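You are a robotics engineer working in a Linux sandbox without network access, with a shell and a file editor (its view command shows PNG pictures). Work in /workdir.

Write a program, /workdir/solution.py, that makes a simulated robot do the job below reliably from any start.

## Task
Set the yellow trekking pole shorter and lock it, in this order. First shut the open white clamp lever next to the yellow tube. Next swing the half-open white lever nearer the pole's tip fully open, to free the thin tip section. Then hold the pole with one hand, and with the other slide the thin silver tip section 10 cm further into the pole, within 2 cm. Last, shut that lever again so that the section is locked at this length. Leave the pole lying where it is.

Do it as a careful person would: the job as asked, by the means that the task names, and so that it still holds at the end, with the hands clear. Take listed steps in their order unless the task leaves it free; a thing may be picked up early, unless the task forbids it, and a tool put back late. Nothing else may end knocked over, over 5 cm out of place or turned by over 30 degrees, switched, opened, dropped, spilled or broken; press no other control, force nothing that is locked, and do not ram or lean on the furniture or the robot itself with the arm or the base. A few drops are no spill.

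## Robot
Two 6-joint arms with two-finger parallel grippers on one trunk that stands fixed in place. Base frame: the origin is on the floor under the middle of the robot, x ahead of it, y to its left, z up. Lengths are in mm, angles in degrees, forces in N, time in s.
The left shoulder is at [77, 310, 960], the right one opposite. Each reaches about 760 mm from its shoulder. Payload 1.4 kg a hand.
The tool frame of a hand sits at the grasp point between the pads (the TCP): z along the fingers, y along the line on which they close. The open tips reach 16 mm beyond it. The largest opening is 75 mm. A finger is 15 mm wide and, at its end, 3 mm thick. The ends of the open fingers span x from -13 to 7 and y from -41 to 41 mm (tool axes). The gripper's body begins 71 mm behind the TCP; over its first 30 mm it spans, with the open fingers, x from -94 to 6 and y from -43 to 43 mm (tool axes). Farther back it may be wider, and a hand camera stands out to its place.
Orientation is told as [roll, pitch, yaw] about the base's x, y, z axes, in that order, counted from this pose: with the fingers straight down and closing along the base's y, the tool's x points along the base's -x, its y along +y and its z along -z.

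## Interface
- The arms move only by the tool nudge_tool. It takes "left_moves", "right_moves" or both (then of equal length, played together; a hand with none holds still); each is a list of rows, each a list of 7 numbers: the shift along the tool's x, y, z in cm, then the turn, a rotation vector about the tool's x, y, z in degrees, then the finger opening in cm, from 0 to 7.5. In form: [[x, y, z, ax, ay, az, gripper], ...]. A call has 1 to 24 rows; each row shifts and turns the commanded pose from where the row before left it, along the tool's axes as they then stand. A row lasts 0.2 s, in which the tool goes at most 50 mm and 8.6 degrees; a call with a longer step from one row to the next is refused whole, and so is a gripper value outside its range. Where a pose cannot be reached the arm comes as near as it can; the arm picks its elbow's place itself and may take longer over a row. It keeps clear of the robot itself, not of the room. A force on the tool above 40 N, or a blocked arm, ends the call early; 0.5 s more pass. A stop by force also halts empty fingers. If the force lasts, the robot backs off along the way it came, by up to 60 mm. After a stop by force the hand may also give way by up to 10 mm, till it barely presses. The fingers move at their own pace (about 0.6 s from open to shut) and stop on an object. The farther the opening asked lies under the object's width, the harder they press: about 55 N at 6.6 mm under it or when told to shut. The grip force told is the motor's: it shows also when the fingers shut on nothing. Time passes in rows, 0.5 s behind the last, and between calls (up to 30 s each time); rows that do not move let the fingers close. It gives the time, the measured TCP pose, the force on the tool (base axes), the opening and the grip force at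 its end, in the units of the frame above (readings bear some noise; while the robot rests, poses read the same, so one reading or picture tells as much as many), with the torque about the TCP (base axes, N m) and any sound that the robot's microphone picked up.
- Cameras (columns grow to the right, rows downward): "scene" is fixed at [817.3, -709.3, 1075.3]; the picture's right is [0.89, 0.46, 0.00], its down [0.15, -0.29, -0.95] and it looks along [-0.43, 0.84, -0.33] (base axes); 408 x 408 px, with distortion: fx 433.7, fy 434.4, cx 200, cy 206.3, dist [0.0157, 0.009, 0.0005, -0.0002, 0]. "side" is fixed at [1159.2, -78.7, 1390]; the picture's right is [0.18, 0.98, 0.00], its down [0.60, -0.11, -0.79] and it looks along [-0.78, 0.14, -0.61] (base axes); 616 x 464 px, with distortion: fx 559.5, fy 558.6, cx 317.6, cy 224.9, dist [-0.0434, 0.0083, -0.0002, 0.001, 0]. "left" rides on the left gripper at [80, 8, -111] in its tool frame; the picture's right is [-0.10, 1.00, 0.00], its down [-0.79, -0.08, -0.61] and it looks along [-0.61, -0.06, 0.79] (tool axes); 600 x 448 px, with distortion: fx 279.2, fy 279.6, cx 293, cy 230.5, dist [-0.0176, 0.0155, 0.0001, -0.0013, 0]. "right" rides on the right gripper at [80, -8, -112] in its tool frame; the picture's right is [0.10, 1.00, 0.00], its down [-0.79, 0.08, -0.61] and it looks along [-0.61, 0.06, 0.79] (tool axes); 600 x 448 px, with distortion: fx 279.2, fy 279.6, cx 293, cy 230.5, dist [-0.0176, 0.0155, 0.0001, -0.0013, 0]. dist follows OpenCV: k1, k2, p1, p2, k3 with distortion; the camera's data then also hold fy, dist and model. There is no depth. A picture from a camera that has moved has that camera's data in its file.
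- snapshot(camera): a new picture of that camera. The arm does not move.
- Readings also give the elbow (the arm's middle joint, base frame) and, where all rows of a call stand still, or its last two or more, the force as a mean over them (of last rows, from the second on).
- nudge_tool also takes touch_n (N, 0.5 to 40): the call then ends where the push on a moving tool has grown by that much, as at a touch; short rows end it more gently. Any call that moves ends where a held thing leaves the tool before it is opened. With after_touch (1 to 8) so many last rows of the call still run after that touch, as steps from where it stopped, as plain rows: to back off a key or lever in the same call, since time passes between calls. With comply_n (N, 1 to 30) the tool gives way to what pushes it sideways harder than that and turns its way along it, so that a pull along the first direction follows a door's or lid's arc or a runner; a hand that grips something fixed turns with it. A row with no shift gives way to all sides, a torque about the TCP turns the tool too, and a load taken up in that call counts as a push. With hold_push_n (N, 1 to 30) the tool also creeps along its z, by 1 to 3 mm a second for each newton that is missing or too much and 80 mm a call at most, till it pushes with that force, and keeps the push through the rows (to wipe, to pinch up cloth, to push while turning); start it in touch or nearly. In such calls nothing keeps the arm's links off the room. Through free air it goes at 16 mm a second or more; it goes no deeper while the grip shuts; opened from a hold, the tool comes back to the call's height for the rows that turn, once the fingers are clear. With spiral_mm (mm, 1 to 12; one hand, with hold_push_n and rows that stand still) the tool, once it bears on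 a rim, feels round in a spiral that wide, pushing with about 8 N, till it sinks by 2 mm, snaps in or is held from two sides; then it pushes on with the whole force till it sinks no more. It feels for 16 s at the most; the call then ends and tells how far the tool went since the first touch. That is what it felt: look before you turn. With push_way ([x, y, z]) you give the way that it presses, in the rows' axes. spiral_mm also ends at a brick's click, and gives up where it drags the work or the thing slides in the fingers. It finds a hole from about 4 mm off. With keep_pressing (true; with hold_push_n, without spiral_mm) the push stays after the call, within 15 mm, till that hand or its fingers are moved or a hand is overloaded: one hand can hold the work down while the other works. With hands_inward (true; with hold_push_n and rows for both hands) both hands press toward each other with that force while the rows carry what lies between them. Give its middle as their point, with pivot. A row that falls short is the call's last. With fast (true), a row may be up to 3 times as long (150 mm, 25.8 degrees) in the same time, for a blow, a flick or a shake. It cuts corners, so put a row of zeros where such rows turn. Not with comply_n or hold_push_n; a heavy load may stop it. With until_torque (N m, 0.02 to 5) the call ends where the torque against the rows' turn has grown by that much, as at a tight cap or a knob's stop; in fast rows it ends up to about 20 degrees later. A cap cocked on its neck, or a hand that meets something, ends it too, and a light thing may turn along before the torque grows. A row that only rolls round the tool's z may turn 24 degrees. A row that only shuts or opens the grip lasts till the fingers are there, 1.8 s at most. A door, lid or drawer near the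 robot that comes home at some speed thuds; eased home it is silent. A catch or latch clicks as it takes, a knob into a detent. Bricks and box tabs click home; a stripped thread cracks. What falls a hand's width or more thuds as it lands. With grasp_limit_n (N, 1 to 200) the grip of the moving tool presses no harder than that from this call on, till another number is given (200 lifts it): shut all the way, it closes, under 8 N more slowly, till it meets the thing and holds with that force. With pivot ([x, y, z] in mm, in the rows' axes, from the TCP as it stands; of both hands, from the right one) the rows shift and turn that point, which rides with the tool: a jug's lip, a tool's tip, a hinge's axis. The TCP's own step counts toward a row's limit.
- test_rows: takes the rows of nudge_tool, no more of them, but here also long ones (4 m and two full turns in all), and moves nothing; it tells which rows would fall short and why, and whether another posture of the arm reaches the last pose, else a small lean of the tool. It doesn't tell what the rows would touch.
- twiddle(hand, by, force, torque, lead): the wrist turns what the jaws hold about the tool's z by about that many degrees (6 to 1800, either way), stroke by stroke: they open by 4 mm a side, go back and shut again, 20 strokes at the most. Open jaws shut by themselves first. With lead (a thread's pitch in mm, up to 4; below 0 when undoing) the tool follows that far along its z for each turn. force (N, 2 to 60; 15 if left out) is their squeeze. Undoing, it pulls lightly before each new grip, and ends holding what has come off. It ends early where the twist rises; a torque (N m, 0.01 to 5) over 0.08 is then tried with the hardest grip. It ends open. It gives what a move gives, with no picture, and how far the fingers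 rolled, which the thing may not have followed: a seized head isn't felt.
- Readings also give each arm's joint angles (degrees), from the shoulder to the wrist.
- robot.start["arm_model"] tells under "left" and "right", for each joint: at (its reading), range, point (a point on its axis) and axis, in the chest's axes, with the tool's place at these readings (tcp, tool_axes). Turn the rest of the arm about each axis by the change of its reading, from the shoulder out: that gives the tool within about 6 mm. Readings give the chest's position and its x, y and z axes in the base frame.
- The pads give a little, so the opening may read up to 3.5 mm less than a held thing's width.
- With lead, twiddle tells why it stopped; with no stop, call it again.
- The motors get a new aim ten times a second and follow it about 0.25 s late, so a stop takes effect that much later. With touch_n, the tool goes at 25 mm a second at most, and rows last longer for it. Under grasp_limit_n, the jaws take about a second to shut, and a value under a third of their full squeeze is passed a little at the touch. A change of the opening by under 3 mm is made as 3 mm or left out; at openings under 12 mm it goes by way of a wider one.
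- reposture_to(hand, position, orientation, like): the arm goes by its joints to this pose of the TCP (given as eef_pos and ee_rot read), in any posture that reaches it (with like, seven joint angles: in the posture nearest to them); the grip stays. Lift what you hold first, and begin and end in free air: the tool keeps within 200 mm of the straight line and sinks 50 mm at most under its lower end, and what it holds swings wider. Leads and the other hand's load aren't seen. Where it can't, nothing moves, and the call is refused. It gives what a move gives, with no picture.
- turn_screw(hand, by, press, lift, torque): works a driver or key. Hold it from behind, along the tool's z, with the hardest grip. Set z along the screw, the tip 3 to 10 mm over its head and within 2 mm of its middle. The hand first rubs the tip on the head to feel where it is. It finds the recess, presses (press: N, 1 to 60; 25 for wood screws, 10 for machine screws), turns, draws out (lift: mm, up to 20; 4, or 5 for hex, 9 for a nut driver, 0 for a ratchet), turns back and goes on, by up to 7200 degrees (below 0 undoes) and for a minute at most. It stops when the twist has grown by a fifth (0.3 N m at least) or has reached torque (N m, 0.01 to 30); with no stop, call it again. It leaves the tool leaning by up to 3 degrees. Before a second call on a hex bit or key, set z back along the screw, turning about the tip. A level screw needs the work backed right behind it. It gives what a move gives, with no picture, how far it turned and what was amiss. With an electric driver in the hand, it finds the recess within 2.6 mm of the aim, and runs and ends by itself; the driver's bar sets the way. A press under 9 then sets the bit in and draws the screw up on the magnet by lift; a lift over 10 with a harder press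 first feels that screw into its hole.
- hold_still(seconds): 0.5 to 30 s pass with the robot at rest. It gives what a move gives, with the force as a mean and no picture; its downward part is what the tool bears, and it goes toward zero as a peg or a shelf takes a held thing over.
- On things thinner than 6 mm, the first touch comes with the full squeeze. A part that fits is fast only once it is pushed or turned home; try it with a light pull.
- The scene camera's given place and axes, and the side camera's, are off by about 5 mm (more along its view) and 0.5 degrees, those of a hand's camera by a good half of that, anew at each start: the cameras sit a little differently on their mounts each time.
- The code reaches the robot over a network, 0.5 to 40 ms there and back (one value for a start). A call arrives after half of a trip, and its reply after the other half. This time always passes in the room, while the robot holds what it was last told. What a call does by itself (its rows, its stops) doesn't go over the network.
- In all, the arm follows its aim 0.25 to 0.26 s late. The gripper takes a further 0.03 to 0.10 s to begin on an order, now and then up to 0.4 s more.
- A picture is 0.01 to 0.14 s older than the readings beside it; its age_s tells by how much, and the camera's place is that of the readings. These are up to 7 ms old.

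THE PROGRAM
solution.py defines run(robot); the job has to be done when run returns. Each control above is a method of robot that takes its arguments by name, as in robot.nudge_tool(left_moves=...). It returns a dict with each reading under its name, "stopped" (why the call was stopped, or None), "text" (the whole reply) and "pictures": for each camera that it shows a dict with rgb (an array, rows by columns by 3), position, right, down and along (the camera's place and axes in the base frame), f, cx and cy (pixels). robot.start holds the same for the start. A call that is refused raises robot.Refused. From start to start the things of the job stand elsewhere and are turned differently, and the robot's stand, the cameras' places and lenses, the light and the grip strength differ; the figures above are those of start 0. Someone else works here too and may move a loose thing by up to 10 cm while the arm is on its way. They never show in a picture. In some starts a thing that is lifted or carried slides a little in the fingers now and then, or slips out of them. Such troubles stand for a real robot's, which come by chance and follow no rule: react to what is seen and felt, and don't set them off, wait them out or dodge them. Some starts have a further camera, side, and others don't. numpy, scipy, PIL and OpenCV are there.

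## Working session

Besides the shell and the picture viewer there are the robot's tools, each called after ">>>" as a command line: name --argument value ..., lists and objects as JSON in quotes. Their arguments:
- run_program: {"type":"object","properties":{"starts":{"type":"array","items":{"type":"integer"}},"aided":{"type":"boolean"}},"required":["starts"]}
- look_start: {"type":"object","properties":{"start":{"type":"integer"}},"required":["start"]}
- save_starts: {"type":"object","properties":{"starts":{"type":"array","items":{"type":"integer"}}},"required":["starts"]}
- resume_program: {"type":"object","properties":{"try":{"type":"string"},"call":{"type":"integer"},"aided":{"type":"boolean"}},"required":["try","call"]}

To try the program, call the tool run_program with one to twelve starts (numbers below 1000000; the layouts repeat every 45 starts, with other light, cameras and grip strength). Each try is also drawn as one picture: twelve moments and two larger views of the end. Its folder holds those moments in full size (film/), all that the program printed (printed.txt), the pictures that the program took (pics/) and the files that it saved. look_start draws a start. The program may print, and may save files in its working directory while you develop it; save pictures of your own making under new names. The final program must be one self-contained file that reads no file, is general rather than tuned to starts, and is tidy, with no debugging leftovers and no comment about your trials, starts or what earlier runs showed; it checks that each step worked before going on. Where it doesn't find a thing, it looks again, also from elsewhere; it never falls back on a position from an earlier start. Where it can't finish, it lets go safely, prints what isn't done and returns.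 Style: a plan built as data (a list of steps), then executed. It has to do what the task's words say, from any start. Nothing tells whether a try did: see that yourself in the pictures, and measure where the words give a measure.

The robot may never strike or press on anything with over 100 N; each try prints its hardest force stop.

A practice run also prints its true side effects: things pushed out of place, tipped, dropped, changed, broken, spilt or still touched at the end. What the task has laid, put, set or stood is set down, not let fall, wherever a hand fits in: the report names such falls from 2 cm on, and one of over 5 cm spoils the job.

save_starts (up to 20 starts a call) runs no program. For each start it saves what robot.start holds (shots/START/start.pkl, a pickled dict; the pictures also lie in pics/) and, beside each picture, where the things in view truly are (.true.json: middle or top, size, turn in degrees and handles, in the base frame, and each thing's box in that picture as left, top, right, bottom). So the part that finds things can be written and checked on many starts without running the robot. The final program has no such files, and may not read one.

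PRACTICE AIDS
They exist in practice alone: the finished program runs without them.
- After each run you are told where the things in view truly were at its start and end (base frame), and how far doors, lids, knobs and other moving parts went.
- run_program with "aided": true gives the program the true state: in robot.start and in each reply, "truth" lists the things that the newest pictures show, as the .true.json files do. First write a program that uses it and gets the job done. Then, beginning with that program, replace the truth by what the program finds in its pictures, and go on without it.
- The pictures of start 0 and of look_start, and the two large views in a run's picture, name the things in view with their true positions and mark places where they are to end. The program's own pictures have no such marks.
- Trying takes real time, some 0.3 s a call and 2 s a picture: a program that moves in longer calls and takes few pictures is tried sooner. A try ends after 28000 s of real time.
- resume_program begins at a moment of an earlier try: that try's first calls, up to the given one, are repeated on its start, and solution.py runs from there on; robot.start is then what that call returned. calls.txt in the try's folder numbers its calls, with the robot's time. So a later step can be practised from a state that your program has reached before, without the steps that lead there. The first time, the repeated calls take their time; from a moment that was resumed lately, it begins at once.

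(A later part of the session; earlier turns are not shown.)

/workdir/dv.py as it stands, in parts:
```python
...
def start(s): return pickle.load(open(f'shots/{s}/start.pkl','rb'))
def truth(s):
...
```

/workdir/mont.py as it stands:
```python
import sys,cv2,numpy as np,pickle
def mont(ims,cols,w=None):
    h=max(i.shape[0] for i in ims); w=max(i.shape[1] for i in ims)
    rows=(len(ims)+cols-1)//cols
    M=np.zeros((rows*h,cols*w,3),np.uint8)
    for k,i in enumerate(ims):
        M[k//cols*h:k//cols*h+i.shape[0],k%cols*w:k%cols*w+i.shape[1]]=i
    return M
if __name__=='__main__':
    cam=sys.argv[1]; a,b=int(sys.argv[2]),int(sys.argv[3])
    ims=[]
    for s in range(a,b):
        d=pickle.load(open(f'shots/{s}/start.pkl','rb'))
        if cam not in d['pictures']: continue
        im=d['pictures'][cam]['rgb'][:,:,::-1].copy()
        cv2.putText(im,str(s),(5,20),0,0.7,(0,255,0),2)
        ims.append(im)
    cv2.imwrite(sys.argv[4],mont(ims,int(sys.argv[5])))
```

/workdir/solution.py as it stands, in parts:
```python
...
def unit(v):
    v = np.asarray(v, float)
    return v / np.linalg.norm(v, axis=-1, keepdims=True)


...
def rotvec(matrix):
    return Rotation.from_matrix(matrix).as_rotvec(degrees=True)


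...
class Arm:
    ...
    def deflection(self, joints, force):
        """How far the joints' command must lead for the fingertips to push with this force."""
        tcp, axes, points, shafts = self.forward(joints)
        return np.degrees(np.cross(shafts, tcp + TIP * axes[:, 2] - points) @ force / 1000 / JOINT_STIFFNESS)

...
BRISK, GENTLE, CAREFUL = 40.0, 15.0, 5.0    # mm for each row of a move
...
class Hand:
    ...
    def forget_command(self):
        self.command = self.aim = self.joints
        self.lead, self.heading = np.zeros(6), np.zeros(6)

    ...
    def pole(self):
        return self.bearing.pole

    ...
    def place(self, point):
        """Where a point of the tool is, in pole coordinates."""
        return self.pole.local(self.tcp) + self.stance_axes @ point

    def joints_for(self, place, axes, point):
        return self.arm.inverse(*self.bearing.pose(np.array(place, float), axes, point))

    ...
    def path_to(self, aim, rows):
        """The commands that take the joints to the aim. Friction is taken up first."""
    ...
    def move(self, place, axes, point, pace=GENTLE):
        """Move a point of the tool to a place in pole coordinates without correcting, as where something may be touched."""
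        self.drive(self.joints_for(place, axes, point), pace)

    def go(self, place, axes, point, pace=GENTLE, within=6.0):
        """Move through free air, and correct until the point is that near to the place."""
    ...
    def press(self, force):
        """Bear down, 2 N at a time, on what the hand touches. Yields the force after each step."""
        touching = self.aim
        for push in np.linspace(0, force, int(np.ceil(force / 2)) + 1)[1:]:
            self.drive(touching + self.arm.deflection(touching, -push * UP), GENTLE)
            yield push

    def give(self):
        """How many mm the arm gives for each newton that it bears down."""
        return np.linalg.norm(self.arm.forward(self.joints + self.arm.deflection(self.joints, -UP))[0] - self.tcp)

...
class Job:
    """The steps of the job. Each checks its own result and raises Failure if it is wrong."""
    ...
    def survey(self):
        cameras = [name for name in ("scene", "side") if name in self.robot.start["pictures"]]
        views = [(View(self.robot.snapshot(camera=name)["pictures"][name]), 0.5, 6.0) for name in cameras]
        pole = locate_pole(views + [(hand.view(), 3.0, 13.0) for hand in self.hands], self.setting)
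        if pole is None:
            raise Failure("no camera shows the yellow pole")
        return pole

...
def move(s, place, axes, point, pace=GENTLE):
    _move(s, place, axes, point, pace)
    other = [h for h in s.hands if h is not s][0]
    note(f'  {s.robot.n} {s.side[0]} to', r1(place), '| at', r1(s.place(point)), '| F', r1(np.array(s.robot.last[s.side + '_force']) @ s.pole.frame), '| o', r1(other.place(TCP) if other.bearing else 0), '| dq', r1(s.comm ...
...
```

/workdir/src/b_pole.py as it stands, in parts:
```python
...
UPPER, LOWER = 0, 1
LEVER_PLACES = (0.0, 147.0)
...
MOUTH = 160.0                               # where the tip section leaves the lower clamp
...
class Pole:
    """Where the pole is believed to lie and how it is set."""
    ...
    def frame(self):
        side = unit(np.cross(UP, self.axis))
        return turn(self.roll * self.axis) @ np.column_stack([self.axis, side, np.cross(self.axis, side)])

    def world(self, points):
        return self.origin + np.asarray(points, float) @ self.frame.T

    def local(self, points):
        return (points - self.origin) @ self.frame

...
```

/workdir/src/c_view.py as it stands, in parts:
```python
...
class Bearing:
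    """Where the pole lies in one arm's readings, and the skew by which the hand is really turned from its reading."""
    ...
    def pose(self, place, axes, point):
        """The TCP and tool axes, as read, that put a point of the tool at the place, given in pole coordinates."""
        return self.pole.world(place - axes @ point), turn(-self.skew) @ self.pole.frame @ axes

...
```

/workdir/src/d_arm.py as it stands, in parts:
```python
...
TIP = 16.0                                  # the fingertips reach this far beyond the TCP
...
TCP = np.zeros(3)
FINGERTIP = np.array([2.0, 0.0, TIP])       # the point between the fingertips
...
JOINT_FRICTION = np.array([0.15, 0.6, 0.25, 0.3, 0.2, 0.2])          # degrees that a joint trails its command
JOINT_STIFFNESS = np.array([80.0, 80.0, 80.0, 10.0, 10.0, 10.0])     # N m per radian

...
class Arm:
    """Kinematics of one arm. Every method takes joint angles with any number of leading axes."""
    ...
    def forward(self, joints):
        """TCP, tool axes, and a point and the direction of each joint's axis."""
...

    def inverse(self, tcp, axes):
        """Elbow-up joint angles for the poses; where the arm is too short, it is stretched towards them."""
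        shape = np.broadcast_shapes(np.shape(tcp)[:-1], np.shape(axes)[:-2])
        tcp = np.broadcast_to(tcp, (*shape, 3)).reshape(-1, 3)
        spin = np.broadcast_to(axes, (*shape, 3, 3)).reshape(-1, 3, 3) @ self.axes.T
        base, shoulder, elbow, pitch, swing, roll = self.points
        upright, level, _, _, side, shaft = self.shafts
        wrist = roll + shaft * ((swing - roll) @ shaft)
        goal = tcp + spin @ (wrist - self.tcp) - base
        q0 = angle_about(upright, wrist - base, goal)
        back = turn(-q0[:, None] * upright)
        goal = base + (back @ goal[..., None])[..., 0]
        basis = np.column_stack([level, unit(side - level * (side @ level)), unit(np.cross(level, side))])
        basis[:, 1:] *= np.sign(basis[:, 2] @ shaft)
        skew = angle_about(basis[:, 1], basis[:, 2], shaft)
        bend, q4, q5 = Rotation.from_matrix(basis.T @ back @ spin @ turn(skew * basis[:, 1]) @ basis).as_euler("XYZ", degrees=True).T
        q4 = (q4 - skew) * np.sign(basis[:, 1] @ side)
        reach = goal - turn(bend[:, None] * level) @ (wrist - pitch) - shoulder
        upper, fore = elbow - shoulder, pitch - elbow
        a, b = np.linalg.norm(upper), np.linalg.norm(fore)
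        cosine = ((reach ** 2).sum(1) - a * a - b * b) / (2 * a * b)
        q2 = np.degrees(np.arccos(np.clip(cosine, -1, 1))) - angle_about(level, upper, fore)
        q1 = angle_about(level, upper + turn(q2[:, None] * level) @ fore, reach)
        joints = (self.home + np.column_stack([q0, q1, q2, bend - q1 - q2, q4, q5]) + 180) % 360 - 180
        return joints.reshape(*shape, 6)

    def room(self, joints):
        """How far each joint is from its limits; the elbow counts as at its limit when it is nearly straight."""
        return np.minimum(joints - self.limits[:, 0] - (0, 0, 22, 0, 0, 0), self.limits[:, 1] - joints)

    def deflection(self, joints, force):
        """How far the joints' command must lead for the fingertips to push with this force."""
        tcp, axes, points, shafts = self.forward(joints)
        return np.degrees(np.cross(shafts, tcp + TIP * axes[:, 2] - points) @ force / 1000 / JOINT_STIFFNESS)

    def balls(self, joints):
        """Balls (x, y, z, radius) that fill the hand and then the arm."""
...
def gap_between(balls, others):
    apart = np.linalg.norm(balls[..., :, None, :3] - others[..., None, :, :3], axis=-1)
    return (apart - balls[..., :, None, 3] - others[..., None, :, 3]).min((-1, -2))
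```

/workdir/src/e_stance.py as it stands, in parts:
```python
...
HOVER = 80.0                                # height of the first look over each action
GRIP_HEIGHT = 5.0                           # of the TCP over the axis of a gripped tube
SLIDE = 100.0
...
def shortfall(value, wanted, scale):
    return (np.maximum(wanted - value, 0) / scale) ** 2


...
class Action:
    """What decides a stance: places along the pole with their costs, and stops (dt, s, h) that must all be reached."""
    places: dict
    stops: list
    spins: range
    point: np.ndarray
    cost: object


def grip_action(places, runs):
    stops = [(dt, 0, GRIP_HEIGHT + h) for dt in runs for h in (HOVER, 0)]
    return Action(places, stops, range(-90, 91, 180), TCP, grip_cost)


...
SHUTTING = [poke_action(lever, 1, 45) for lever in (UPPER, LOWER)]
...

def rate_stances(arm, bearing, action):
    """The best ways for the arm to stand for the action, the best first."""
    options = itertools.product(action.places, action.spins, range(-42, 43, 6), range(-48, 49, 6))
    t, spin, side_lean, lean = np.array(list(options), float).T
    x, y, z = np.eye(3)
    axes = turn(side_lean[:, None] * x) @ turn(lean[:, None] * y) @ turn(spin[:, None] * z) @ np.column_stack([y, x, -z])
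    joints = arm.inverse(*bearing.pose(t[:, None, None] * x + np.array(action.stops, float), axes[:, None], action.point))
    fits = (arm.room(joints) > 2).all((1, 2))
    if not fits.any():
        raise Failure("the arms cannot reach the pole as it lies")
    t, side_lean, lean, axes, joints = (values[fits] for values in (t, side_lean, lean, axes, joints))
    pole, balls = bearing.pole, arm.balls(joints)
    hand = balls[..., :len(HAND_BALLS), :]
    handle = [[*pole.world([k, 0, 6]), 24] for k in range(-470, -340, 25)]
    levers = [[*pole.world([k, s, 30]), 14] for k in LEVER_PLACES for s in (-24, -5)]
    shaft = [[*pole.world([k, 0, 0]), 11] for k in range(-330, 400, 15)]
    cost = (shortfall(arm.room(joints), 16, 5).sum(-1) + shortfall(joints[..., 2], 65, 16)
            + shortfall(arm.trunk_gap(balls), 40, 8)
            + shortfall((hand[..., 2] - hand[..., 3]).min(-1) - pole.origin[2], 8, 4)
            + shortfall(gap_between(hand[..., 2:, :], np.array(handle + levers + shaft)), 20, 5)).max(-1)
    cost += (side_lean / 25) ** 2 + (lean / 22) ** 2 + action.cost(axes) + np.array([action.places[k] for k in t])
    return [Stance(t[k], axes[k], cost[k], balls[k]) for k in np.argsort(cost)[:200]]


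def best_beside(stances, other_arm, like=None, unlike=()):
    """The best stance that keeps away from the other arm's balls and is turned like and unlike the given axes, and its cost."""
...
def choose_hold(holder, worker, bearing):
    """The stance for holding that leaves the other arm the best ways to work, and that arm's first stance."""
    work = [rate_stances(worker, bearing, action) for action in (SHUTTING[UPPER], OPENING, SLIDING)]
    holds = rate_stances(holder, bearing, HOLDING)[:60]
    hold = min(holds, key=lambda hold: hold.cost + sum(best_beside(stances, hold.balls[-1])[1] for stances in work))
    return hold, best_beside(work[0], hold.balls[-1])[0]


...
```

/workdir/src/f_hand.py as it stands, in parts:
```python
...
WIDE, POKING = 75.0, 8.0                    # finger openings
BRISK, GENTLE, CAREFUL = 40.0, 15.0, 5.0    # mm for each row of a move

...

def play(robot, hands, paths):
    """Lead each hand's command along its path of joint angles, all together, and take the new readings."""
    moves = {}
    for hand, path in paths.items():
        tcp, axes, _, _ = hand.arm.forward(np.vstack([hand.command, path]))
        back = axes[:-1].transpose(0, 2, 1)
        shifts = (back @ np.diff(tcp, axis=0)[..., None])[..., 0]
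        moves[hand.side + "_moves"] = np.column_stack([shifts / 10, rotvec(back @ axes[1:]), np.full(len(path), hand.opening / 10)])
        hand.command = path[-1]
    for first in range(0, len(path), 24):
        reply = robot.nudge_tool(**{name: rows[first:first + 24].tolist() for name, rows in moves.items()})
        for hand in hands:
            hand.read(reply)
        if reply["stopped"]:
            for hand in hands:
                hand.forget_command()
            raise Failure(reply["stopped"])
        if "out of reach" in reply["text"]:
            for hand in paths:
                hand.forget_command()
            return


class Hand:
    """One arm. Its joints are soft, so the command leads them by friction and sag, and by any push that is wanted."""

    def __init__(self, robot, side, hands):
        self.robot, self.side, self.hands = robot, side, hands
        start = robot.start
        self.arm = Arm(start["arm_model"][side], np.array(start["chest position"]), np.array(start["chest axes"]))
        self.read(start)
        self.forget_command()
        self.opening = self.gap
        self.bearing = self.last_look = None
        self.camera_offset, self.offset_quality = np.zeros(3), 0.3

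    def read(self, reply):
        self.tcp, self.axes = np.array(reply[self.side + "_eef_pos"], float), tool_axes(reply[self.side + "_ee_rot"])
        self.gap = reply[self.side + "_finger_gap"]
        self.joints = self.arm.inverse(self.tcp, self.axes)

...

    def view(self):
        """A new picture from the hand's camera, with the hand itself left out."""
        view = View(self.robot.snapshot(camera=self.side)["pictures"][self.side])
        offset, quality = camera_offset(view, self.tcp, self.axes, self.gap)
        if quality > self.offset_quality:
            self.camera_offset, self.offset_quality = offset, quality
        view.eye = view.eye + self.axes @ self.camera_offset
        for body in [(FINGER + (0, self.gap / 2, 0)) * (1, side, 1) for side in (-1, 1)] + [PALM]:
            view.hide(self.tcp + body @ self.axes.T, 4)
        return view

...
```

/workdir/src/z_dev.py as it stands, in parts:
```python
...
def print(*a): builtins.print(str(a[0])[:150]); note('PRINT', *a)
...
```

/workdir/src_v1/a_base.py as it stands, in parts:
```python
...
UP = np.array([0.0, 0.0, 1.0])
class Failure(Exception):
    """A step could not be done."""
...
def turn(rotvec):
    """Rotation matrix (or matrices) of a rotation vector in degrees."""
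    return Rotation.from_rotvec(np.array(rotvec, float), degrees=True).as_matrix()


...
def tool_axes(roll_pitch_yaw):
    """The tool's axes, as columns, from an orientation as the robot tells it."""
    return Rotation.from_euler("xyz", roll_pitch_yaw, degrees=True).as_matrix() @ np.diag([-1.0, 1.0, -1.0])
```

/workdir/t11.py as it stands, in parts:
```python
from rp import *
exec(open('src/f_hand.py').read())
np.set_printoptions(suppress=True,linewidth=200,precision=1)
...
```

View /workdir/start0/pics/000_side.png

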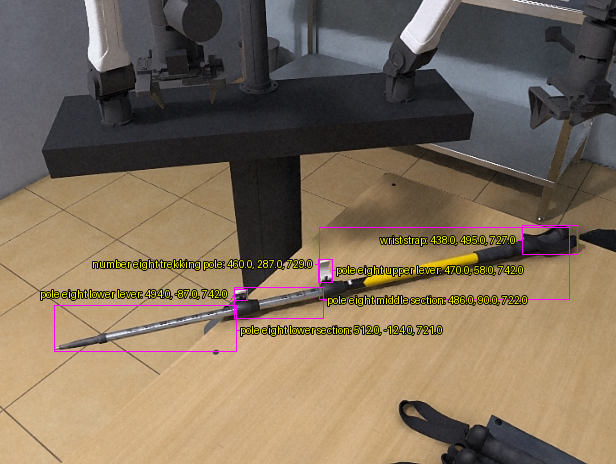

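```bash
cd /workdir; export OMP_NUM_THREADS=1; cat > t13.py <<'EOF'
import sys,time
from dv import *
for f in ('a_base','b_pole','c_view','d_arm','e_stance'): exec(open(f'src/{f}.py').read())
def comp(arm,q):
    tcp,axes,points,shafts=arm.forward(q)
    J=np.cross(shafts,(tcp+TIP*axes[...,2])[...,None,:]-points)/1000
    return np.einsum('...ki,k,...kj->...ij',J,1000/JOINT_STIFFNESS,J)
for s in range(45):
    d=start(s); o,a=truth(s); T=Pole(o,a,np.eye(5)); B=Bearing(T)
    A={h:Arm(d['arm_model'][h],np.array(d['chest position']),np.array(d['chest axes'])) for h in('left','right')}
    w,hd=('left','right') if a[1]>0 else ('right','left')
    txt=f'{s:2d} {w[0]} o{o[:2].round()} '
    big=0
    for arm,t in ((w,0),(hd,0),(w,147)):
        act=Action({t:0},[(0,0,45),(0,6,15)],range(0,360,15),FINGERTIP,lambda axes:0)
        out=(T.world([t,0,0])-A[arm].points[0])*(1,1,0); r=np.linalg.norm(out); out/=r
        try: st=rate_stances(A[arm],B,act)
        except Failure: txt+=f'| r{r:.0f} none '; continue
        ax=np.array([x.axes for x in st]); q=A[arm].inverse(*B.pose(np.array([t,6,15.]),ax,FINGERTIP)); C=comp(A[arm],q)
        g0=np.linalg.norm(C@-UP,axis=1)
        k=np.argmin(np.array([x.cost for x in st])+shortfall(-g0,-4.5,1))
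        txt+=f'| r{r:.0f} out{(out@T.frame)[:2].round(1)} g {g0[k]:.1f} {np.linalg.norm(C[k]@(-UP+.4*out)):.1f} '
        if arm==w: big=max(big,g0[k]*(17 if t==0 else 12))
    if big>90: print(txt)
EOF
python t13.py; grep -n -B12 -A6 "!!" runs/016_start1/log.txt | cut -c1-170 | head -90
```

```text
 0 r o[490.  61.] | r562 out[-0.6  0.8] g 6.6 3.6 | r492 out[0.6 0.8] g 4.7 3.3 | r496 out[-0.3  0.9] g 4.5 2.8 
 1 l o[650. -15.] | r669 out[-0.4 -0.9] g 10.7 8.1 | r655 out[ 0.5 -0.9] g 10.1 7.4 | r620 out[-0.2 -1. ] g 8.9 5.8 
 2 l o[500. -71.] | r576 out[-0.2 -1. ] g 6.9 3.9 | r496 out[ 0.8 -0.6] g 4.7 3.3 | r561 out[ 0. -1.] g 6.5 3.5 
 3 l o[ 475. -140.] | r605 out[-0.8 -0.6] g 8.2 4.8 | r445 out[ 0.3 -1. ] g 4.6 2.2 | r495 out[-0.7 -0.7] g 4.6 3.0 
 5 l o[477. -64.] | r554 out[-0.8 -0.6] g 6.2 3.5 | r479 out[ 0.3 -0.9] g 4.6 2.6 | r449 out[-0.6 -0.8] g 4.5 2.5 
 6 l o[ 454. -136.] | r588 out[-0.8 -0.6] g 7.4 4.4 | r427 out[ 0.3 -0.9] g 4.5 2.1 | r480 out[-0.7 -0.7] g 4.7 2.8 
 7 l o[464. -60.] | r541 out[-0.5 -0.9] g 5.7 3.1 | r470 out[ 0.7 -0.7] g 4.4 2.8 | r483 out[-0.3 -1. ] g 4.6 2.6 
 9 l o[480. -94.] | r576 out[-0.9 -0.4] g 7.0 3.8 | r468 out[ 0.1 -1. ] g 4.6 2.3 | r445 out[-0.9 -0.5] g 4.4 2.7 
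12 r o[547. -24.] | r560 out[-0.4  0.9] g 6.4 3.6 | r585 out[0.6 0.8] g 7.5 4.2 | r521 out[-0.1  1. ] g 5.0 3.0 
15 r o[488.  97.] | r584 out[-0.9  0.4] g 7.4 4.1 | r474 out[0.1 1. ] g 4.1 3.4 | r456 out[-0.8  0.5] g 3.9 3.6 
16 l o[ 327. -298.] | r655 out[-0.9 -0.4] g 10.2 7.7 | r266 out[-0. -1.] g 3.5 1.2 | r523 out[-0.9 -0.5] g 5.3 2.8 
18 r o[544. 139.] | r654 out[-0.8  0.6] g 10.3 7.8 | r510 out[0.2 1. ] g 4.8 2.9 | r548 out[-0.7  0.8] g 5.9 3.3 
20 l o[572.  61.] | r565 out[-0.6 -0.8] g 6.5 3.6 | r627 out[ 0.4 -0.9] g 9.1 5.9 | r492 out[-0.4 -0.9] g 4.6 2.8 
23 l o[480. -27.] | r532 out[-0.6 -0.8] g 5.5 2.9 | r501 out[ 0.5 -0.9] g 4.7 3.0 | r450 out[-0.4 -0.9] g 4.6 2.3 
24 l o[632. -24.] | r657 out[-0.3 -1. ] g 10.1 7.8 | r635 out[ 0.6 -0.8] g 9.4 6.3 | r632 out[-0.1 -1. ] g 9.3 6.0 
25 l o[565. -29.] | r603 out[-1.  -0.3] g 8.1 4.9 | r573 out[-0.2 -1. ] g 6.9 3.8 | r463 out[-0.9 -0.4] g 4.5 2.9 
26 r o[229. 271.] | r595 out[-0.8  0.6] g 7.8 5.1 | r171 out[0.5 0.9] g 1.7 5.0 | r483 out[-0.7  0.7] g 4.6 3.2 
27 l o[ 332. -342.] | r698 out[-0.9 -0.5] g 12.4 9.5 | r276 out[-0.1 -1. ] g 3.7 1.1 | r571 out[-0.8 -0.6] g 6.6 3.6 
28 r o[434.  69.] | r525 out[-0.9  0.5] g 5.5 2.9 | r440 out[0.2 1. ] g 3.3 3.9 | r400 out[-0.8  0.6] g 3.1 4.2 
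29 r o[523.  76.] | r597 out[-0.9  0.5] g 7.9 4.6 | r514 out[0.1 1. ] g 4.9 3.2 | r472 out[-0.8  0.6] g 4.4 3.6 
31 r o[468. 156.] | r612 out[-0.9  0.4] g 8.6 5.1 | r433 out[0. 1.] g 3.2 3.8 | r483 out[-0.8  0.5] g 4.6 3.5 
32 l o[567. -47.] | r614 out[-0.6 -0.8] g 8.5 5.1 | r567 out[ 0.5 -0.9] g 6.6 3.6 | r546 out[-0.4 -0.9] g 5.9 3.2 
34 l o[472. -46.] | r538 out[-0.7 -0.7] g 5.8 3.0 | r484 out[ 0.4 -0.9] g 4.6 2.7 | r441 out[-0.6 -0.8] g 4.6 2.3 
35 l o[511.  10.] | r536 out[-0.5 -0.9] g 5.6 2.9 | r547 out[ 0.6 -0.8] g 6.0 3.3 | r477 out[-0.3 -1. ] g 4.5 2.5 
36 l o[563. -11.] | r591 out[-0.5 -0.9] g 7.6 4.7 | r580 out[ 0.5 -0.8] g 7.1 4.1 | r536 out[-0.3 -1. ] g 5.5 3.0 
37 r o[463.  91.] | r561 out[-0.9  0.5] g 6.3 3.5 | r453 out[0.2 1. ] g 3.6 3.3 | r436 out[-0.8  0.6] g 3.6 3.9 
38 r o[475.  77.] | r561 out[-0.8  0.7] g 6.5 3.5 | r471 out[0.4 0.9] g 4.1 3.5 | r459 out[-0.6  0.8] g 4.1 3.5 
39 l o[523. -28.] | r568 out[-0.5 -0.9] g 6.7 3.6 | r537 out[ 0.6 -0.8] g 5.6 3.0 | r508 out[-0.3 -1. ] g 4.7 2.9 
40 r o[506. 100.] | r599 out[-0.6  0.8] g 8.1 4.8 | r489 out[0.5 0.9] g 4.5 3.4 | r529 out[-0.4  0.9] g 5.4 3.0 
43 r o[517.  25.] | r561 out[-0.8  0.6] g 6.3 3.5 | r533 out[0.2 1. ] g 5.4 3.1 | r453 out[-0.7  0.8] g 4.1 3.5 
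44 l o[535. -98.] | r620 out[-0.3 -1. ] g 8.9 5.4 | r516 out[ 0.7 -0.7] g 4.9 2.8 | r597 out[-0. -1.] g 7.8 4.5 
29-  35 l to 0.0 -53.0 60.0 | at 1.8 -51.6 57.5 | F 4.7 11.6 2.8 | o -222.6 9.1 3.5 | dq -0.1 2.6 -4.2 2.8 -0.0 0.1
30-  36 l to 0.0 -53.0 30.0 | at -6.9 -69.1 76.8 | F -0.8 -1.6 3.2 | o -222.7 9.1 3.4 | dq 0.1 8.5 -10.7 9.5 0.1 0.4
31-  37 l to 0.0 -53.0 30.0 | at -1.3 -54.8 34.9 | F -3.0 -7.3 4.1 | o -222.7 9.1 3.4 | dq 0.0 13.5 -21.1 16.4 -0.4 0.6
32-PRINT Could not shut the upper lever: row 1 steps farther than a row can; nothing moved
33-PRINT Trouble in withdrawing: row 1 steps farther than a row can; nothing moved
34-  38 l to 2.7 -47.0 50.0 | at 1.4 -49.8 54.8 | F -2.9 -7.4 4.7 | o -222.7 9.1 3.4 | dq -0.0 12.4 -20.4 16.6 -0.2 0.3
35-  39 l to 1.4 -49.8 95.0 | at 6.3 -28.3 43.1 | F 0.0 1.3 2.0 | o -222.8 9.3 3.3 | dq -0.1 11.9 -21.1 16.0 0.9 0.4
36-  40 l to 1.4 -49.8 95.0 | at 9.2 -28.5 37.4 | F -1.8 -3.6 2.5 | o -222.8 9.4 3.3 | dq -0.3 10.7 -20.3 14.8 1.5 0.4
37-  41 l to 1.4 -49.8 95.0 | at 13.6 -24.9 33.2 | F -4.1 -10.7 -1.2 | o -222.4 9.5 3.3 | dq -0.3 10.2 -22.0 13.7 1.2 0.4
38-  42 l to 1.4 -49.8 95.0 | at 14.9 -28.4 42.6 | F 8.4 19.8 6.4 | o -222.4 9.6 3.3 | dq -0.2 10.5 -21.8 12.3 0.3 0.4
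39-  43 l to 1.4 -49.8 95.0 | at 13.3 -30.6 35.1 | F -4.5 -10.2 -1.8 | o -222.4 9.7 3.2 | dq 0.1 10.1 -20.6 12.4 0.0 0.3
40-PRINT Trouble in withdrawing: the left hand is kept from its place
41:  !! 44 clock: 57.7 left_eef_pos: [628.9, 35.8, 745.8] left_ee_rot: [21.2, -19.8, -101.9] left_force: [1.6, -0.8, 0.7] left_wrist_torque: [0.04, 0.1, 0.02] left_finger
42-PRINT Trouble in withdrawing: stopped in row 6 (left hand): the force on the tool passed its limit at 40 N (the readings are from after the stop); the commanded pose i
43-50 r LOOK m=44 sh=0.92 ch 8.7 -15.1 -30.9 -2.7 1.0 sd 18.5 21.3 20.4 3.4 3.3 skew 0.6 0.5 1.8 [38 60 200 100] 
44-  51 r to -190.0 0.0 0.0 | at -188.9 -2.2 4.0 | F 0.2 4.9 1.8 | o 5.8 -4.7 136.0 | dq 0.2 0.1 1.5 -1.1 -0.3 0.0
45-52 r LOOK m=45 sh=0.92 ch -4.4 7.4 -3.2 -0.1 0.2 sd 7.6 7.1 13.4 1.1 3.0 skew 1.2 0.7 1.8 [38 60 200 100] 
46-  53 r fingers 42 -> 42.0
47-  54 r to -190.0 0.0 0.0 | at -189.1 0.4 -0.2 | F 0.3 1.2 3.3 | o 5.9 -5.0 136.0 | dq -0.1 0.3 1.2 -0.9 -0.3 -0.4
--
82-   PRESS 6.0 4.4 -8.9 18.1 [36 60 200 100]
83-  98 l to 4.4 -10.9 32.0 | at 9.1 -7.5 24.7 | F 0.4 0.9 -2.8 | o -191.5 3.2 2.6 | dq -0.3 -1.3 -1.5 1.3 -0.8 -0.0
84-  99 l to 0.0 1.0 32.0 | at 0.7 -1.4 35.7 | F -3.9 -4.7 -2.4 | o -191.5 3.3 2.6 | dq 0.2 -0.6 -0.1 0.8 -0.0 0.3
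85-  100 l to 0.0 1.0 32.0 | at 0.4 3.4 31.7 | F 4.8 3.0 0.7 | o -191.5 3.3 2.6 | dq 0.2 0.7 -0.7 1.0 0.0 0.1
86-  101 l to 0.0 2.0 18.0 | at -4.8 -4.7 25.4 | F -0.1 0.5 2.3 | o -191.5 3.2 2.6 | dq 0.1 1.1 0.3 1.2 -0.4 -0.1
87-   PRESS 0 -4.8 -4.7 25.4 [36 60 200 100]
88-   PRESS 2.0 -4.8 -5.4 23.6 [36 60 200 100]
89-   PRESS 4.0 0.2 -8.8 18.9 [36 60 200 100]
90-   PRESS 6.0 0.5 -8.8 17.9 [36 60 200 100]
91-   PRESS 8.0 0.9 -8.0 17.2 [36 60 200 100]
92-   PRESS 10.0 1.8 -7.0 16.0 [36 60 200 100]
93-   PRESS 12.0 2.1 -6.4 15.2 [36 60 200 100]
94:  !! 115 clock: 128.9 left_eef_pos: [492.6, -14.1, 769.0] left_ee_rot: [-28.4, -20.2, 28.0] left_force: [0.5, 1.5, 0.9] left_wrist_torque: [-0.08, -0.05, 0.05] left_fi
95-PRINT Could not shut the upper lever: stopped in row 1 (left hand): the arm was blocked; the commanded pose is now the measured one
96-  116 l to -1.9 -11.6 40.3 | at 0.7 -8.9 38.2 | F 1.0 0.7 0.7 | o -190.0 0.7 10.3 | dq -0.0 -0.0 0.1 -1.1 -0.1 -0.0
97-  117 l to 0.7 -8.9 95.0 | at 6.6 -2.5 83.0 | F -0.2 -1.4 -2.8 | o -190.0 0.7 10.3 | dq -0.1 -1.8 0.3 -2.1 -0.1 0.3
98-  118 l to 0.7 -8.9 95.0 | at -0.4 -10.1 97.3 | F -3.8 -4.9 -1.0 | o -190.0 0.7 10.3 | dq -0.1 -1.8 1.4 -3.2 -0.2 0.7
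99-  119 l fingers 75 -> 74.4
100-  120 r to -190.0 0.7 10.3 | at -190.3 0.6 10.3 | F 0.2 -0.0 2.4 | o 0.1 -9.7 96.0 | dq 0.1 0.0 -0.0 0.0 0.1 0.0
```

```bash
cd /workdir; cat src/[a-g]_*.py > solution.py; cat >> solution.py <<'EOF'

def note(*a): pass
def r1(x): return ' '.join(f'{v:.1f}' for v in np.ravel(x))
def run(robot):
    job = Job(robot); pole = job.survey()
    w = job.hands[0 if pole.axis[1] > 0 else 1]; w.bearing = Bearing(pole)
    act = Action({-60:0},[(0,45,60),(0,45,-16)],range(0,360,15),FINGERTIP,lambda axes:0)
    st = rate_stances(w.arm, w.bearing, act)[0]
    w.opening = 8
    w.go((-60,45,60), st.axes, FINGERTIP, BRISK)
    def show(tag, rep):
        w.read(rep)
        print(tag, 'F', r1(rep[w.side+'_force']), 'tip', r1(w.place(FINGERTIP)), 't', rep['clock'], (rep['stopped'] or '')[:60])
    def land():
        w.forget_command()
        w.go((-60,45,30), st.axes, FINGERTIP)
        for h in range(25,-60,-5):
            w.move((-60,45,h), st.axes, FINGERTIP, CAREFUL)
            if w.place(FINGERTIP)[2] - h > 7: break
        w.aim = w.joints_for(w.place(FINGERTIP), st.axes, FINGERTIP); print('landed', r1(w.place(FINGERTIP)), 'give', w.give(), r1(w.joints))
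        w.command_base = w.aim
    still = [0,0,0,0,0,0,.8]
    key = w.side+'_moves'
    # A: hold_push after a preload
    land()
    for p in w.press(85/w.give()): pass
    show('pre', robot.nudge_tool(**{key:[still]*3}))
    way = unit(w.axes.T @ (w.arm.forward(w.joints + w.arm.deflection(w.joints, -UP))[0] - w.tcp))
    for k in range(3):
        rep = robot.nudge_tool(**{key:[still]*10}, hold_push_n=17, push_way=way.tolist()); show('push', rep); print(rep['text'][-330:].replace('\n',' '))
    show('after', robot.nudge_tool(**{key:[still]*3}))
    show('fail', robot.nudge_tool(**{key:[[*(way*1.5),0,0,0,.8]]*12}))
    # B: quick ramp
    for total, rows in ((170, 2), (170, 4)):
        land(); base = w.aim
        for p in w.press(85/w.give()): pass
        aim = base + w.arm.deflection(base, -total/w.give()*UP)
        path = np.vstack([w.path_to(aim, rows)]); path = np.vstack([path, path[-1:], path[-2::-1], w.path_to(base, 4)[-2:]][:3])
        tcp, axes, _, _ = w.arm.forward(np.vstack([w.command, path]))
        back = axes[:-1].transpose(0, 2, 1); shifts = (back @ np.diff(tcp, axis=0)[..., None])[..., 0]
        mv = np.column_stack([shifts / 10, rotvec(back @ axes[1:]), np.full(len(path), .8)])
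        print('rows', r1(np.linalg.norm(mv[:,:3],axis=1)), r1(np.linalg.norm(mv[:,3:6],axis=1)))
        try: rep = robot.nudge_tool(**{key:mv.tolist()}); show('ramp', rep)
        except robot.Refused as e: print(e); continue
        if not rep['stopped']: show('fail', robot.nudge_tool(**{key:[[*(way*1.5),0,0,0,.8]]*12}))
EOF
```

```text
(no output)
```

>>> run_program --starts '[1]' --aided true

```text
start 1: the program ran to its end; ended at 59 s after 49 calls; force stops 1, the hardest at 40 N; side effects: none; picture: runs/017_start1/film.png
truly, at the start (base frame, mm): pole eight upper lever middle [670.0, -15.0, 742.0], turned to 110.0 degrees (shut 0.0, open 110.0); pole eight lower lever middle [670.0, 132.0, 742.0], turned to 60.0 degrees (shut 0.0, open 110.0); number eight trekking pole middle [642.0, -243.0, 729.0], turned 87.0 degrees; pole eight lower section middle [659.0, 171.0, 721.0], slid to 200.0 (shut 0.0, open 330.0); pole eight middle section middle [649.0, -45.0, 722.0], slid to 100.0 (shut 0.0, open 340.0); wrist strap middle [630.0, -452.0, 727.0]
truly, at the end (base frame, mm): pole eight upper lever middle [670.0, -15.0, 742.0], turned to 110.0 degrees (shut 0.0, open 110.0); pole eight lower lever middle [670.0, 132.0, 742.0], turned to 60.0 degrees (shut 0.0, open 110.0); number eight trekking pole middle [642.0, -243.0, 729.0], turned 87.0 degrees; pole eight lower section middle [659.0, 171.0, 721.0], slid to 200.0 (shut 0.0, open 330.0); pole eight middle section middle [649.0, -45.0, 722.0], slid to 100.0 (shut 0.0, open 340.0); wrist strap middle [779.0, -107.0, 715.0]; wrist strap middle [818.0, -19.0, 730.0]; wrist strap middle [862.0, -86.0, 716.0]; number one trekking pole middle [775.0, 184.0, 732.0],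 turned 92.0 degrees; wrist strap middle [895.0, -14.0, 730.0]; number two trekking pole middle [815.0, 187.0, 732.0], turned 92.0 degrees; tool drawer middle [588.0, -338.0, 593.0], slid to 0.0 (shut 0.0, open 300.0); number three trekking pole middle [852.0, 192.0, 733.0], turned 92.0 degrees; wrist strap middle [936.0, -74.0, 716.0]; number four trekking pole middle [892.0, 189.0, 735.0], turned 92.0 degrees; wrist strap middle [630.0, -452.0, 727.0]
truly, parts that move: pole eight upper lever turns from 0 (shut) to 110 (open) degrees: 110 at the start, 110 to 110 on the way, 110 at the end; pole eight lower lever turns from 0 (shut) to 110 (open) degrees: 60 at the start, 60 to 60 on the way, 60 at the end; pole eight lower section slides from 0 (shut) to 330 (open) mm: 200 at the start, 200 to 200 on the way, 200 at the end; pole eight middle section slides from 0 (shut) to 340 (open) mm: 100 at the start, 100 to 100 on the way, 100 at the end; tool drawer slides from 0 (shut) to 300 (open) mm: 0 at the start, 0 to 0 on the way, 0 at the end; pole one middle section slides from 0 (shut) to 340 (open) mm: 27 at the start, 27 to 27 on the way, 27 at the end
landed -61.1 42.1 27.8 give 11.171914323093466 34.5 69.0 55.4 20.1 102.8 101.0
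pre F -2.3 2.9 3.4 tip -45.1 69.1 -9.4 t 17.4 
push F 1.6 -1.5 11.2 tip -43.3 71.7 -10.3 t 19.9 
5, -0.02] right_finger_gap: 75.0 right_grip_force: 0.0 right_joint angles: [-26.1, 5.3, 0.0, 102.4, 72.8, 90.6, -26.3] right_elbow: [99.8, -320.1, 1222.9] left joints allow a turn about the tool's z of: [220.0, -10.0] chest position: [-0.4, 0.2, 960.0] chest axes: [[1.0, 0.0, 0.0003], [0.0, 1.0, -0.0001], [-0.0003, 0.0001, 1.0]]
push F -3.0 2.3 17.6 tip -42.4 74.4 -12.5 t 22.4 
1, -0.02] right_finger_gap: 75.0 right_grip_force: 0.1 right_joint angles: [-26.1, 5.3, 0.0, 102.4, 72.8, 90.6, -26.3] right_elbow: [99.8, -320.1, 1222.9] left joints allow a turn about the tool's z of: [220.0, -10.0] chest position: [-0.5, 0.2, 960.0] chest axes: [[1.0, 0.0, 0.0005], [0.0, 1.0, -0.0001], [-0.0005, 0.0001, 1.0]]
push F -1.3 1.5 2.3 tip -44.3 70.0 -2.5 t 25.4 stopped in row 10 (left hand): the arm was blocked (hand on 
elbow: [99.8, -320.1, 1222.9] left joints allow a turn about the tool's z of: [220.0, -10.0] chest position: [-0.1, 0.1, 960.0] chest axes: [[1.0, 0.0, 0.0], [0.0, 1.0, 0.0], [0.0, 0.0, 1.0]] stops so far: 1 stopped in row 10 (left hand): the arm was blocked (hand on something outside); the commanded pose is now the measured one
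after F -2.8 1.7 1.4 tip -43.8 70.9 -3.6 t 26.5 
fail F 0.9 -0.2 0.8 tip -45.4 68.1 -2.4 t 27.9 stopped in row 5 (left hand): the force on the tool passed i
landed -61.8 42.6 -6.4 give 11.247626742885068 34.7 73.7 54.0 17.4 102.8 101.0
rows 4.2 4.1 0.0 4.1 6.5 6.5 0.0 6.5
ramp F -5.4 3.7 2.1 tip -64.1 39.7 -3.2 t 43.1 stopped in row 4 (left hand): the arm was blocked (hand on s
landed -61.4 43.0 -0.6 give 11.267771455998533 34.6 72.4 55.5 16.7 102.8 100.8
rows 2.2 2.2 2.1 2.1 0.0 2.1 2.1 2.2 3.4 3.4 3.4 3.4 0.0 3.4 3.4 3.4
ramp F -1.3 1.2 0.3 tip -60.9 46.1 -3.1 t 58.9 stopped in row 8 (left hand): the arm was blocked (hand on s
```

```bash
cd /workdir; rm -rf src_v2; cp -r src src_v2; python - <<'EOF'
import re
def sub(f, a, b):
    s = open(f).read(); assert s.count(a) == 1, (f, a, s.count(a)); open(f, 'w').write(s.replace(a, b))
f='src/d_arm.py'
sub(f, '''    def inverse(self, tcp, axes):
        """Elbow-up joint angles for the poses; where the arm is too short, it is stretched towards them."""''',
'''    def inverse(self, tcp, axes, least_bend=0.0):
        """Elbow-up joint angles for the poses; where the arm is too short, it points towards them with its elbow bent that much."""''')
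sub(f, "np.clip(cosine, -1, 1)", "np.clip(cosine, -1, np.cos(np.radians(least_bend)))")
sub(f, "(0, 0, 22, 0, 0, 0)", "(0, 0, 30, 0, 0, 0)")
sub(f, '''    def deflection(''', '''    def rows_between(self, start, end, pace):
        """How many rows a straight move of the joints takes at this many mm a row."""
        tcp, axes, _, _ = self.forward(np.linspace(start, end, 13))
        steps = np.linalg.norm(np.diff(tcp, axis=0), axis=1) / pace
        turns = np.linalg.norm(rotvec(axes[1:] @ axes[:-1].transpose(0, 2, 1)), axis=1) / 5.5
        return int(12 * max(steps.max(), turns.max())) + 1

    def deflection(''')
sub(f, '''JOINT_STIFFNESS =''', '''LONGEST_LEAD = np.array([1.5, 4.0, 5.0, 4.0, 2.5, 2.5])              # degrees of friction and sag, at the most
JOINT_STIFFNESS =''')
f='src/f_hand.py'
s=open(f).read()
a=s.index('def play('); b=s.index('    def view(self):')
s=s[:a]+'''def play(robot, hands, paths):
    """Lead each hand's command along its path of joint angles, all together, and take the new readings."""
    length = max(len(path) for path in paths.values())
    paths = {hand: np.pad(path, ((0, length - len(path)), (0, 0)), "edge") for hand, path in paths.items()}
    for first in range(0, length, 24):
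        pieces = {hand: path[first:first + 24] for hand, path in paths.items()}
        reply = robot.nudge_tool(**{hand.side + "_moves": hand.rows_along(piece) for hand, piece in pieces.items()})
        for hand in hands:
            hand.read(reply)
        if reply["stopped"]:
            for hand in hands:
                hand.forget_command()
            raise Failure(reply["stopped"])
        if "out of reach" in reply["text"]:
            for hand in paths:
                hand.forget_command()
            return
        for hand, piece in pieces.items():
            hand.command = piece[-1]


class Hand:
    """One arm. Its joints are soft, so the command leads them by friction and sag, and by any push that is wanted."""

    def __init__(self, robot, side, hands):
        self.robot, self.side, self.hands = robot, side, hands
        start = robot.start
        self.arm = Arm(start["arm_model"][side], np.array(start["chest position"]), np.array(start["chest axes"]))
        self.read(start)
        self.forget_command()
        self.opening = self.gap
        self.bearing = self.last_look = None
        self.camera_offset, self.offset_quality = np.zeros(3), 0.3

    def read(self, reply):
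        self.tcp, self.axes = np.array(reply[self.side + "_eef_pos"], float), tool_axes(reply[self.side + "_ee_rot"])
        self.gap = reply[self.side + "_finger_gap"]
        self.joints = self.arm.inverse(self.tcp, self.axes)

    def forget_command(self):
        self.command, self.lead, self.heading = self.joints, np.zeros(6), np.zeros(6)

    def learn_lead(self):
        """In free air, what the joints fall short of their command is sag and friction."""
        self.lead = np.clip(self.command - self.joints, -LONGEST_LEAD, LONGEST_LEAD)

    @property
    def pole(self):
        return self.bearing.pole

    @property
    def stance_axes(self):
        return self.pole.frame.T @ turn(self.bearing.skew) @ self.axes

    def place(self, point):
        """Where a point of the tool is, in pole coordinates."""
        return self.pole.local(self.tcp) + self.stance_axes @ point

    def joints_for(self, place, axes, point):
        return self.arm.inverse(*self.bearing.pose(np.array(place, float), axes, point), least_bend=17.0)

    def rows_along(self, path):
        tcp, axes, _, _ = self.arm.forward(np.vstack([self.command, path]))
        back = axes[:-1].transpose(0, 2, 1)
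        shifts = (back @ np.diff(tcp, axis=0)[..., None])[..., 0]
        return np.column_stack([shifts / 10, rotvec(back @ axes[1:]), np.full(len(path), self.opening / 10)]).tolist()

    def path_through(self, aims, pace):
        """The commands that take the joints to each aim in turn. Friction is taken up first."""
        command, pieces = self.command, []
        for aim in aims:
            change = np.clip((aim + self.lead - command) / 0.3, -1, 1)
            turnabout = np.abs(change) * (np.sign(change) - self.heading)
            self.heading, self.lead = self.heading + turnabout, self.lead + JOINT_FRICTION * turnabout
            start = command + JOINT_FRICTION * turnabout
            command = np.clip(aim + self.lead, self.arm.limits[:, 0] + 0.5, self.arm.limits[:, 1] - 0.5)
            pieces.append(np.linspace(start, command, self.arm.rows_between(start, command, pace) + 1)[1:])
        return np.vstack(pieces)

    def drive(self, aims, pace):
        play(self.robot, self.hands, {self: self.path_through(aims, pace)})

    def move(self, place, axes, point, pace=GENTLE):
        """Move a point of the tool to a place in pole coordinates without correcting, as where something may be touched."""
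        self.drive([self.joints_for(place, axes, point)], pace)

    def go(self, place, axes, point, pace=GENTLE, within=6.0):
        """Move through free air, and correct until the point is that near to the place."""
        for _ in range(5):
            self.move(place, axes, point, pace)
            self.learn_lead()
            if np.linalg.norm(self.place(point) - place) < within:
                return
        if np.linalg.norm(self.place(point) - place) > within + 12:
            raise Failure(f"the {self.side} hand is kept from its place")

    def feel(self, start, way, axes, point, step, distance):
        """Move a point of the tool on from the start, step by step, until it stalls. Gives how far it got, or None."""
        reached = [(self.place(point) - start) @ way] * 2
        for length in np.arange(step, distance + 3 * step, step):
            self.move(start + length * way, axes, point, CAREFUL)
            reached.append((self.place(point) - start) @ way)
            if length - reached[-1] > 1.6 * step and reached[-1] - reached[-3] < 0.9 * step and len(reached) > 3:
                note("   FELT", step, r1(reached[1:]))
                return reached[-1]
        note("   FELT nothing", step, r1(reached[1:]))
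        return None

    def press(self, place, axes, point, forces):
        """Bear down with each force in turn on what a point of the tool touches at the place."""
        touching = self.joints_for(place, axes, point)
        self.drive([touching + self.arm.deflection(touching, -force * UP) for force in forces], BRISK)

    def give(self):
        """How many mm the arm gives for each newton that it bears down."""
        return np.linalg.norm(self.arm.forward(self.joints + self.arm.deflection(self.joints, -UP))[0] - self.tcp)

    def set_fingers(self, opening):
        if opening != self.opening:
            self.opening = opening
            play(self.robot, self.hands, {self: np.tile(self.command, (3, 1))})

'''+s[b:]
s=s.replace('40.0, 15.0, 5.0 ','32.0, 15.0, 5.0 ')
open(f,'w').write(s)

f='src/e_stance.py'
sub(f, '''    cost: object

''', '''    cost: object
    keep_off: tuple = ()                    # balls (t, s, h, radius) that the fingers must clear too

''')
s=open(f).read()
a=s.index('def grip_action('); b=s.index('def rate_stances(')
s=s[:a]+'''def grip_action(places, runs, keep_off):
    stops = [(dt, 0, GRIP_HEIGHT + h) for dt in runs for h in (HOVER, 0)]
    return Action(places, stops, range(-90, 91, 180), TCP, grip_cost, keep_off)


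def poke_action(lever, stops, way, overhang):
    stops = [(0, s, h) for s, h in [(-10, 25 + HOVER), *stops]]
    return Action({LEVER_PLACES[lever]: 0}, stops, range(0, 360, 15), FINGERTIP, partial(poke_cost, way=way, overhang=overhang))


HOLDING = grip_action({-130: 0.6, -160: 0.2, -190: 0, -220: 0, -245: 0.4}, [0], [(-360, 0, 5, 30)])
SLIDING = grip_action({MOUTH + 45: 0.5, MOUTH + 60: 0, MOUTH + 72: 0.1, MOUTH + 85: 0.3}, [-5, SLIDE], [(LEVER_PLACES[LOWER], -12, 32, 38)])
SWEEPING = [poke_action(lever, [(-50, 55), (-50, 31), (3, 28)], 1, 45) for lever in (UPPER, LOWER)]
PRESSING = [poke_action(lever, [(0, 45), (5, 17)], 0, 45) for lever in (UPPER, LOWER)]
OPENING = poke_action(LOWER, [(25, 60), (25, 25), (-30, 30)], -1, 15)


'''+s[b:]
s=s.replace("range(-42, 43, 6), range(-48, 49, 6))","range(-54, 55, 6), range(-48, 49, 6))")
s=s.replace('''            + shortfall(gap_between(hand[..., 2:, :], np.array(handle + levers + shaft)), 20, 5)).max(-1)
''','''            + shortfall(gap_between(hand[..., 2:, :], np.array(handle + levers + shaft)), 20, 5)
            + sum(shortfall(gap_between(hand, np.array([[*pole.world(ball[:3]), ball[3]]])), 0, 5) for ball in action.keep_off)).max(-1)
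''')
s=s.replace("(SHUTTING[UPPER], OPENING, SLIDING)","(SWEEPING[UPPER], OPENING, SLIDING)")
open(f,'w').write(s)
EOF
cat > t14.py <<'EOF'
import sys,time
from dv import *
for f in ('a_base','b_pole','c_view','d_arm','e_stance'): exec(open(f'src/{f}.py').read())
for s in map(int,sys.argv[1:]) if sys.argv[1:] else range(45):
    d=start(s); o,a=truth(s); T=Pole(o,a,np.eye(5)); B=Bearing(T)
    A={h:Arm(d['arm_model'][h],np.array(d['chest position']),np.array(d['chest axes'])) for h in('left','right')}
    w,hd=('left','right') if a[1]>0 else ('right','left')
    t0=time.time(); hold,first=choose_hold(A[hd],A[w],B); dt=time.time()-t0
    txt=f'{s:2d} {w[0]} hold t{hold.t:.0f} c{hold.cost:.1f}'; tot=hold.cost
    for n,act in (('sw0',SWEEPING[0]),('pr0',PRESSING[0]),('op',OPENING),('sl',SLIDING),('sw1',SWEEPING[1]),('pr1',PRESSING[1])):
        st,c=best_beside(rate_stances(A[w],B,act),hold.balls[-1]); tot=max(tot,c)
        q=A[w].inverse(*B.pose(np.array(act.stops,float)+(st.t,0,0),st.axes,act.point))
        txt+=f' |{n} c{c:.1f}'+(f' t{st.t:.0f}' if n=='sl' else '')+(f' z{st.axes[0,2]:.1f},{st.axes[1,2]:.1f} q{q[:,2].min():.0f}' if c>2.5 else '')
    if tot>2.5: print(txt)
print(dt)
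EOF
export OMP_NUM_THREADS=1; python t14.py
```

```text
 1 l hold t-220 c3.6 |sw0 c11.8 z-0.6,-0.5 q46 |pr0 c4.5 z-0.4,-0.5 q56 |op c3.7 z-0.1,-0.5 q52 |sl c6.1 t220 z0.1,-0.4 q48 |sw1 c4.7 z0.0,-0.6 q49 |pr1 c3.0 z-0.1,-0.5 q60
 2 l hold t-220 c0.0 |sw0 c2.9 z-0.1,-0.6 q55 |pr0 c2.0 |op c1.9 |sl c4.8 t220 z0.4,-0.3 q51 |sw1 c2.3 |pr1 c1.6
 3 l hold t-220 c0.0 |sw0 c2.8 z-0.3,-0.5 q56 |pr0 c1.8 |op c0.5 |sl c0.3 t245 |sw1 c0.6 |pr1 c0.4
12 r hold t-220 c0.1 |sw0 c1.2 |pr0 c2.9 z-0.4,0.1 q60 |op c2.2 |sl c1.2 t245 |sw1 c0.6 |pr1 c2.4
16 l hold t-220 c0.0 |sw0 c4.3 z-0.5,-0.4 q49 |pr0 c3.1 z-0.6,-0.2 q59 |op c0.6 |sl c0.3 t245 |sw1 c0.8 |pr1 c0.4
17 l hold t-245 c1.7 |sw0 c0.1 |pr0 c1.0 |op c2.7 z-0.4,0.1 q111 |sl c0.0 t220 |sw1 c0.5 |pr1 c1.5
18 r hold t-190 c0.3 |sw0 c3.0 z-0.5,0.3 q56 |pr0 c3.7 z-0.6,0.2 q58 |op c1.7 |sl c0.7 t245 |sw1 c0.9 |pr1 c1.9
20 l hold t-220 c3.3 |sw0 c2.1 |pr0 c1.5 |op c1.2 |sl c0.0 t220 |sw1 c0.8 |pr1 c0.5
24 l hold t-220 c0.5 |sw0 c10.0 z-0.4,-0.6 q46 |pr0 c4.0 z-0.2,-0.6 q55 |op c4.0 z-0.1,-0.6 q56 |sl c11.2 t220 z0.4,-0.5 q44 |sw1 c6.5 z-0.3,-0.6 q45 |pr1 c3.5 z0.0,-0.6 q62
25 l hold t-160 c8.8 |sw0 c3.1 z-0.6,0.1 q58 |pr0 c3.0 z-0.6,0.1 q67 |op c0.1 |sl c0.3 t245 |sw1 c0.1 |pr1 c0.2
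26 r hold t-220 c3.6 |sw0 c20.1 z-0.7,-0.5 q43 |pr0 c5.0 z-0.6,-0.2 q46 |op c1.5 |sl c0.3 t245 |sw1 c1.9 |pr1 c0.8
27 l hold t-220 c0.0 |sw0 c9.4 z-0.7,-0.4 q46 |pr0 c5.3 z-0.7,-0.1 q56 |op c1.3 |sl c0.7 t232 |sw1 c1.7 |pr1 c1.2
32 l hold t-220 c0.3 |sw0 c3.8 z-0.2,-0.6 q55 |pr0 c2.3 |op c1.5 |sl c0.5 t220 |sw1 c1.9 |pr1 c1.3
33 l hold t-220 c0.1 |sw0 c0.2 |pr0 c0.4 |op c0.8 |sl c5.1 t220 z0.4,-0.3 q49 |sw1 c0.6 |pr1 c0.4
36 l hold t-220 c0.2 |sw0 c3.1 z-0.2,-0.6 q55 |pr0 c1.9 |op c1.5 |sl c0.7 t220 |sw1 c1.6 |pr1 c1.1
40 r hold t-220 c0.0 |sw0 c1.8 |pr0 c3.0 z-0.4,0.2 q62 |op c1.9 |sl c0.3 t220 |sw1 c0.7 |pr1 c2.2
44 l hold t-220 c0.1 |sw0 c4.5 z-0.1,-0.6 q51 |pr0 c2.9 z-0.2,-0.5 q63 |op c2.9 z0.0,-0.5 q63 |sl c7.1 t245 z0.1,-0.4 q45 |sw1 c3.7 z-0.1,-0.5 q51 |pr1 c2.5 z0.0,-0.6 q54
5.790107488632202
```

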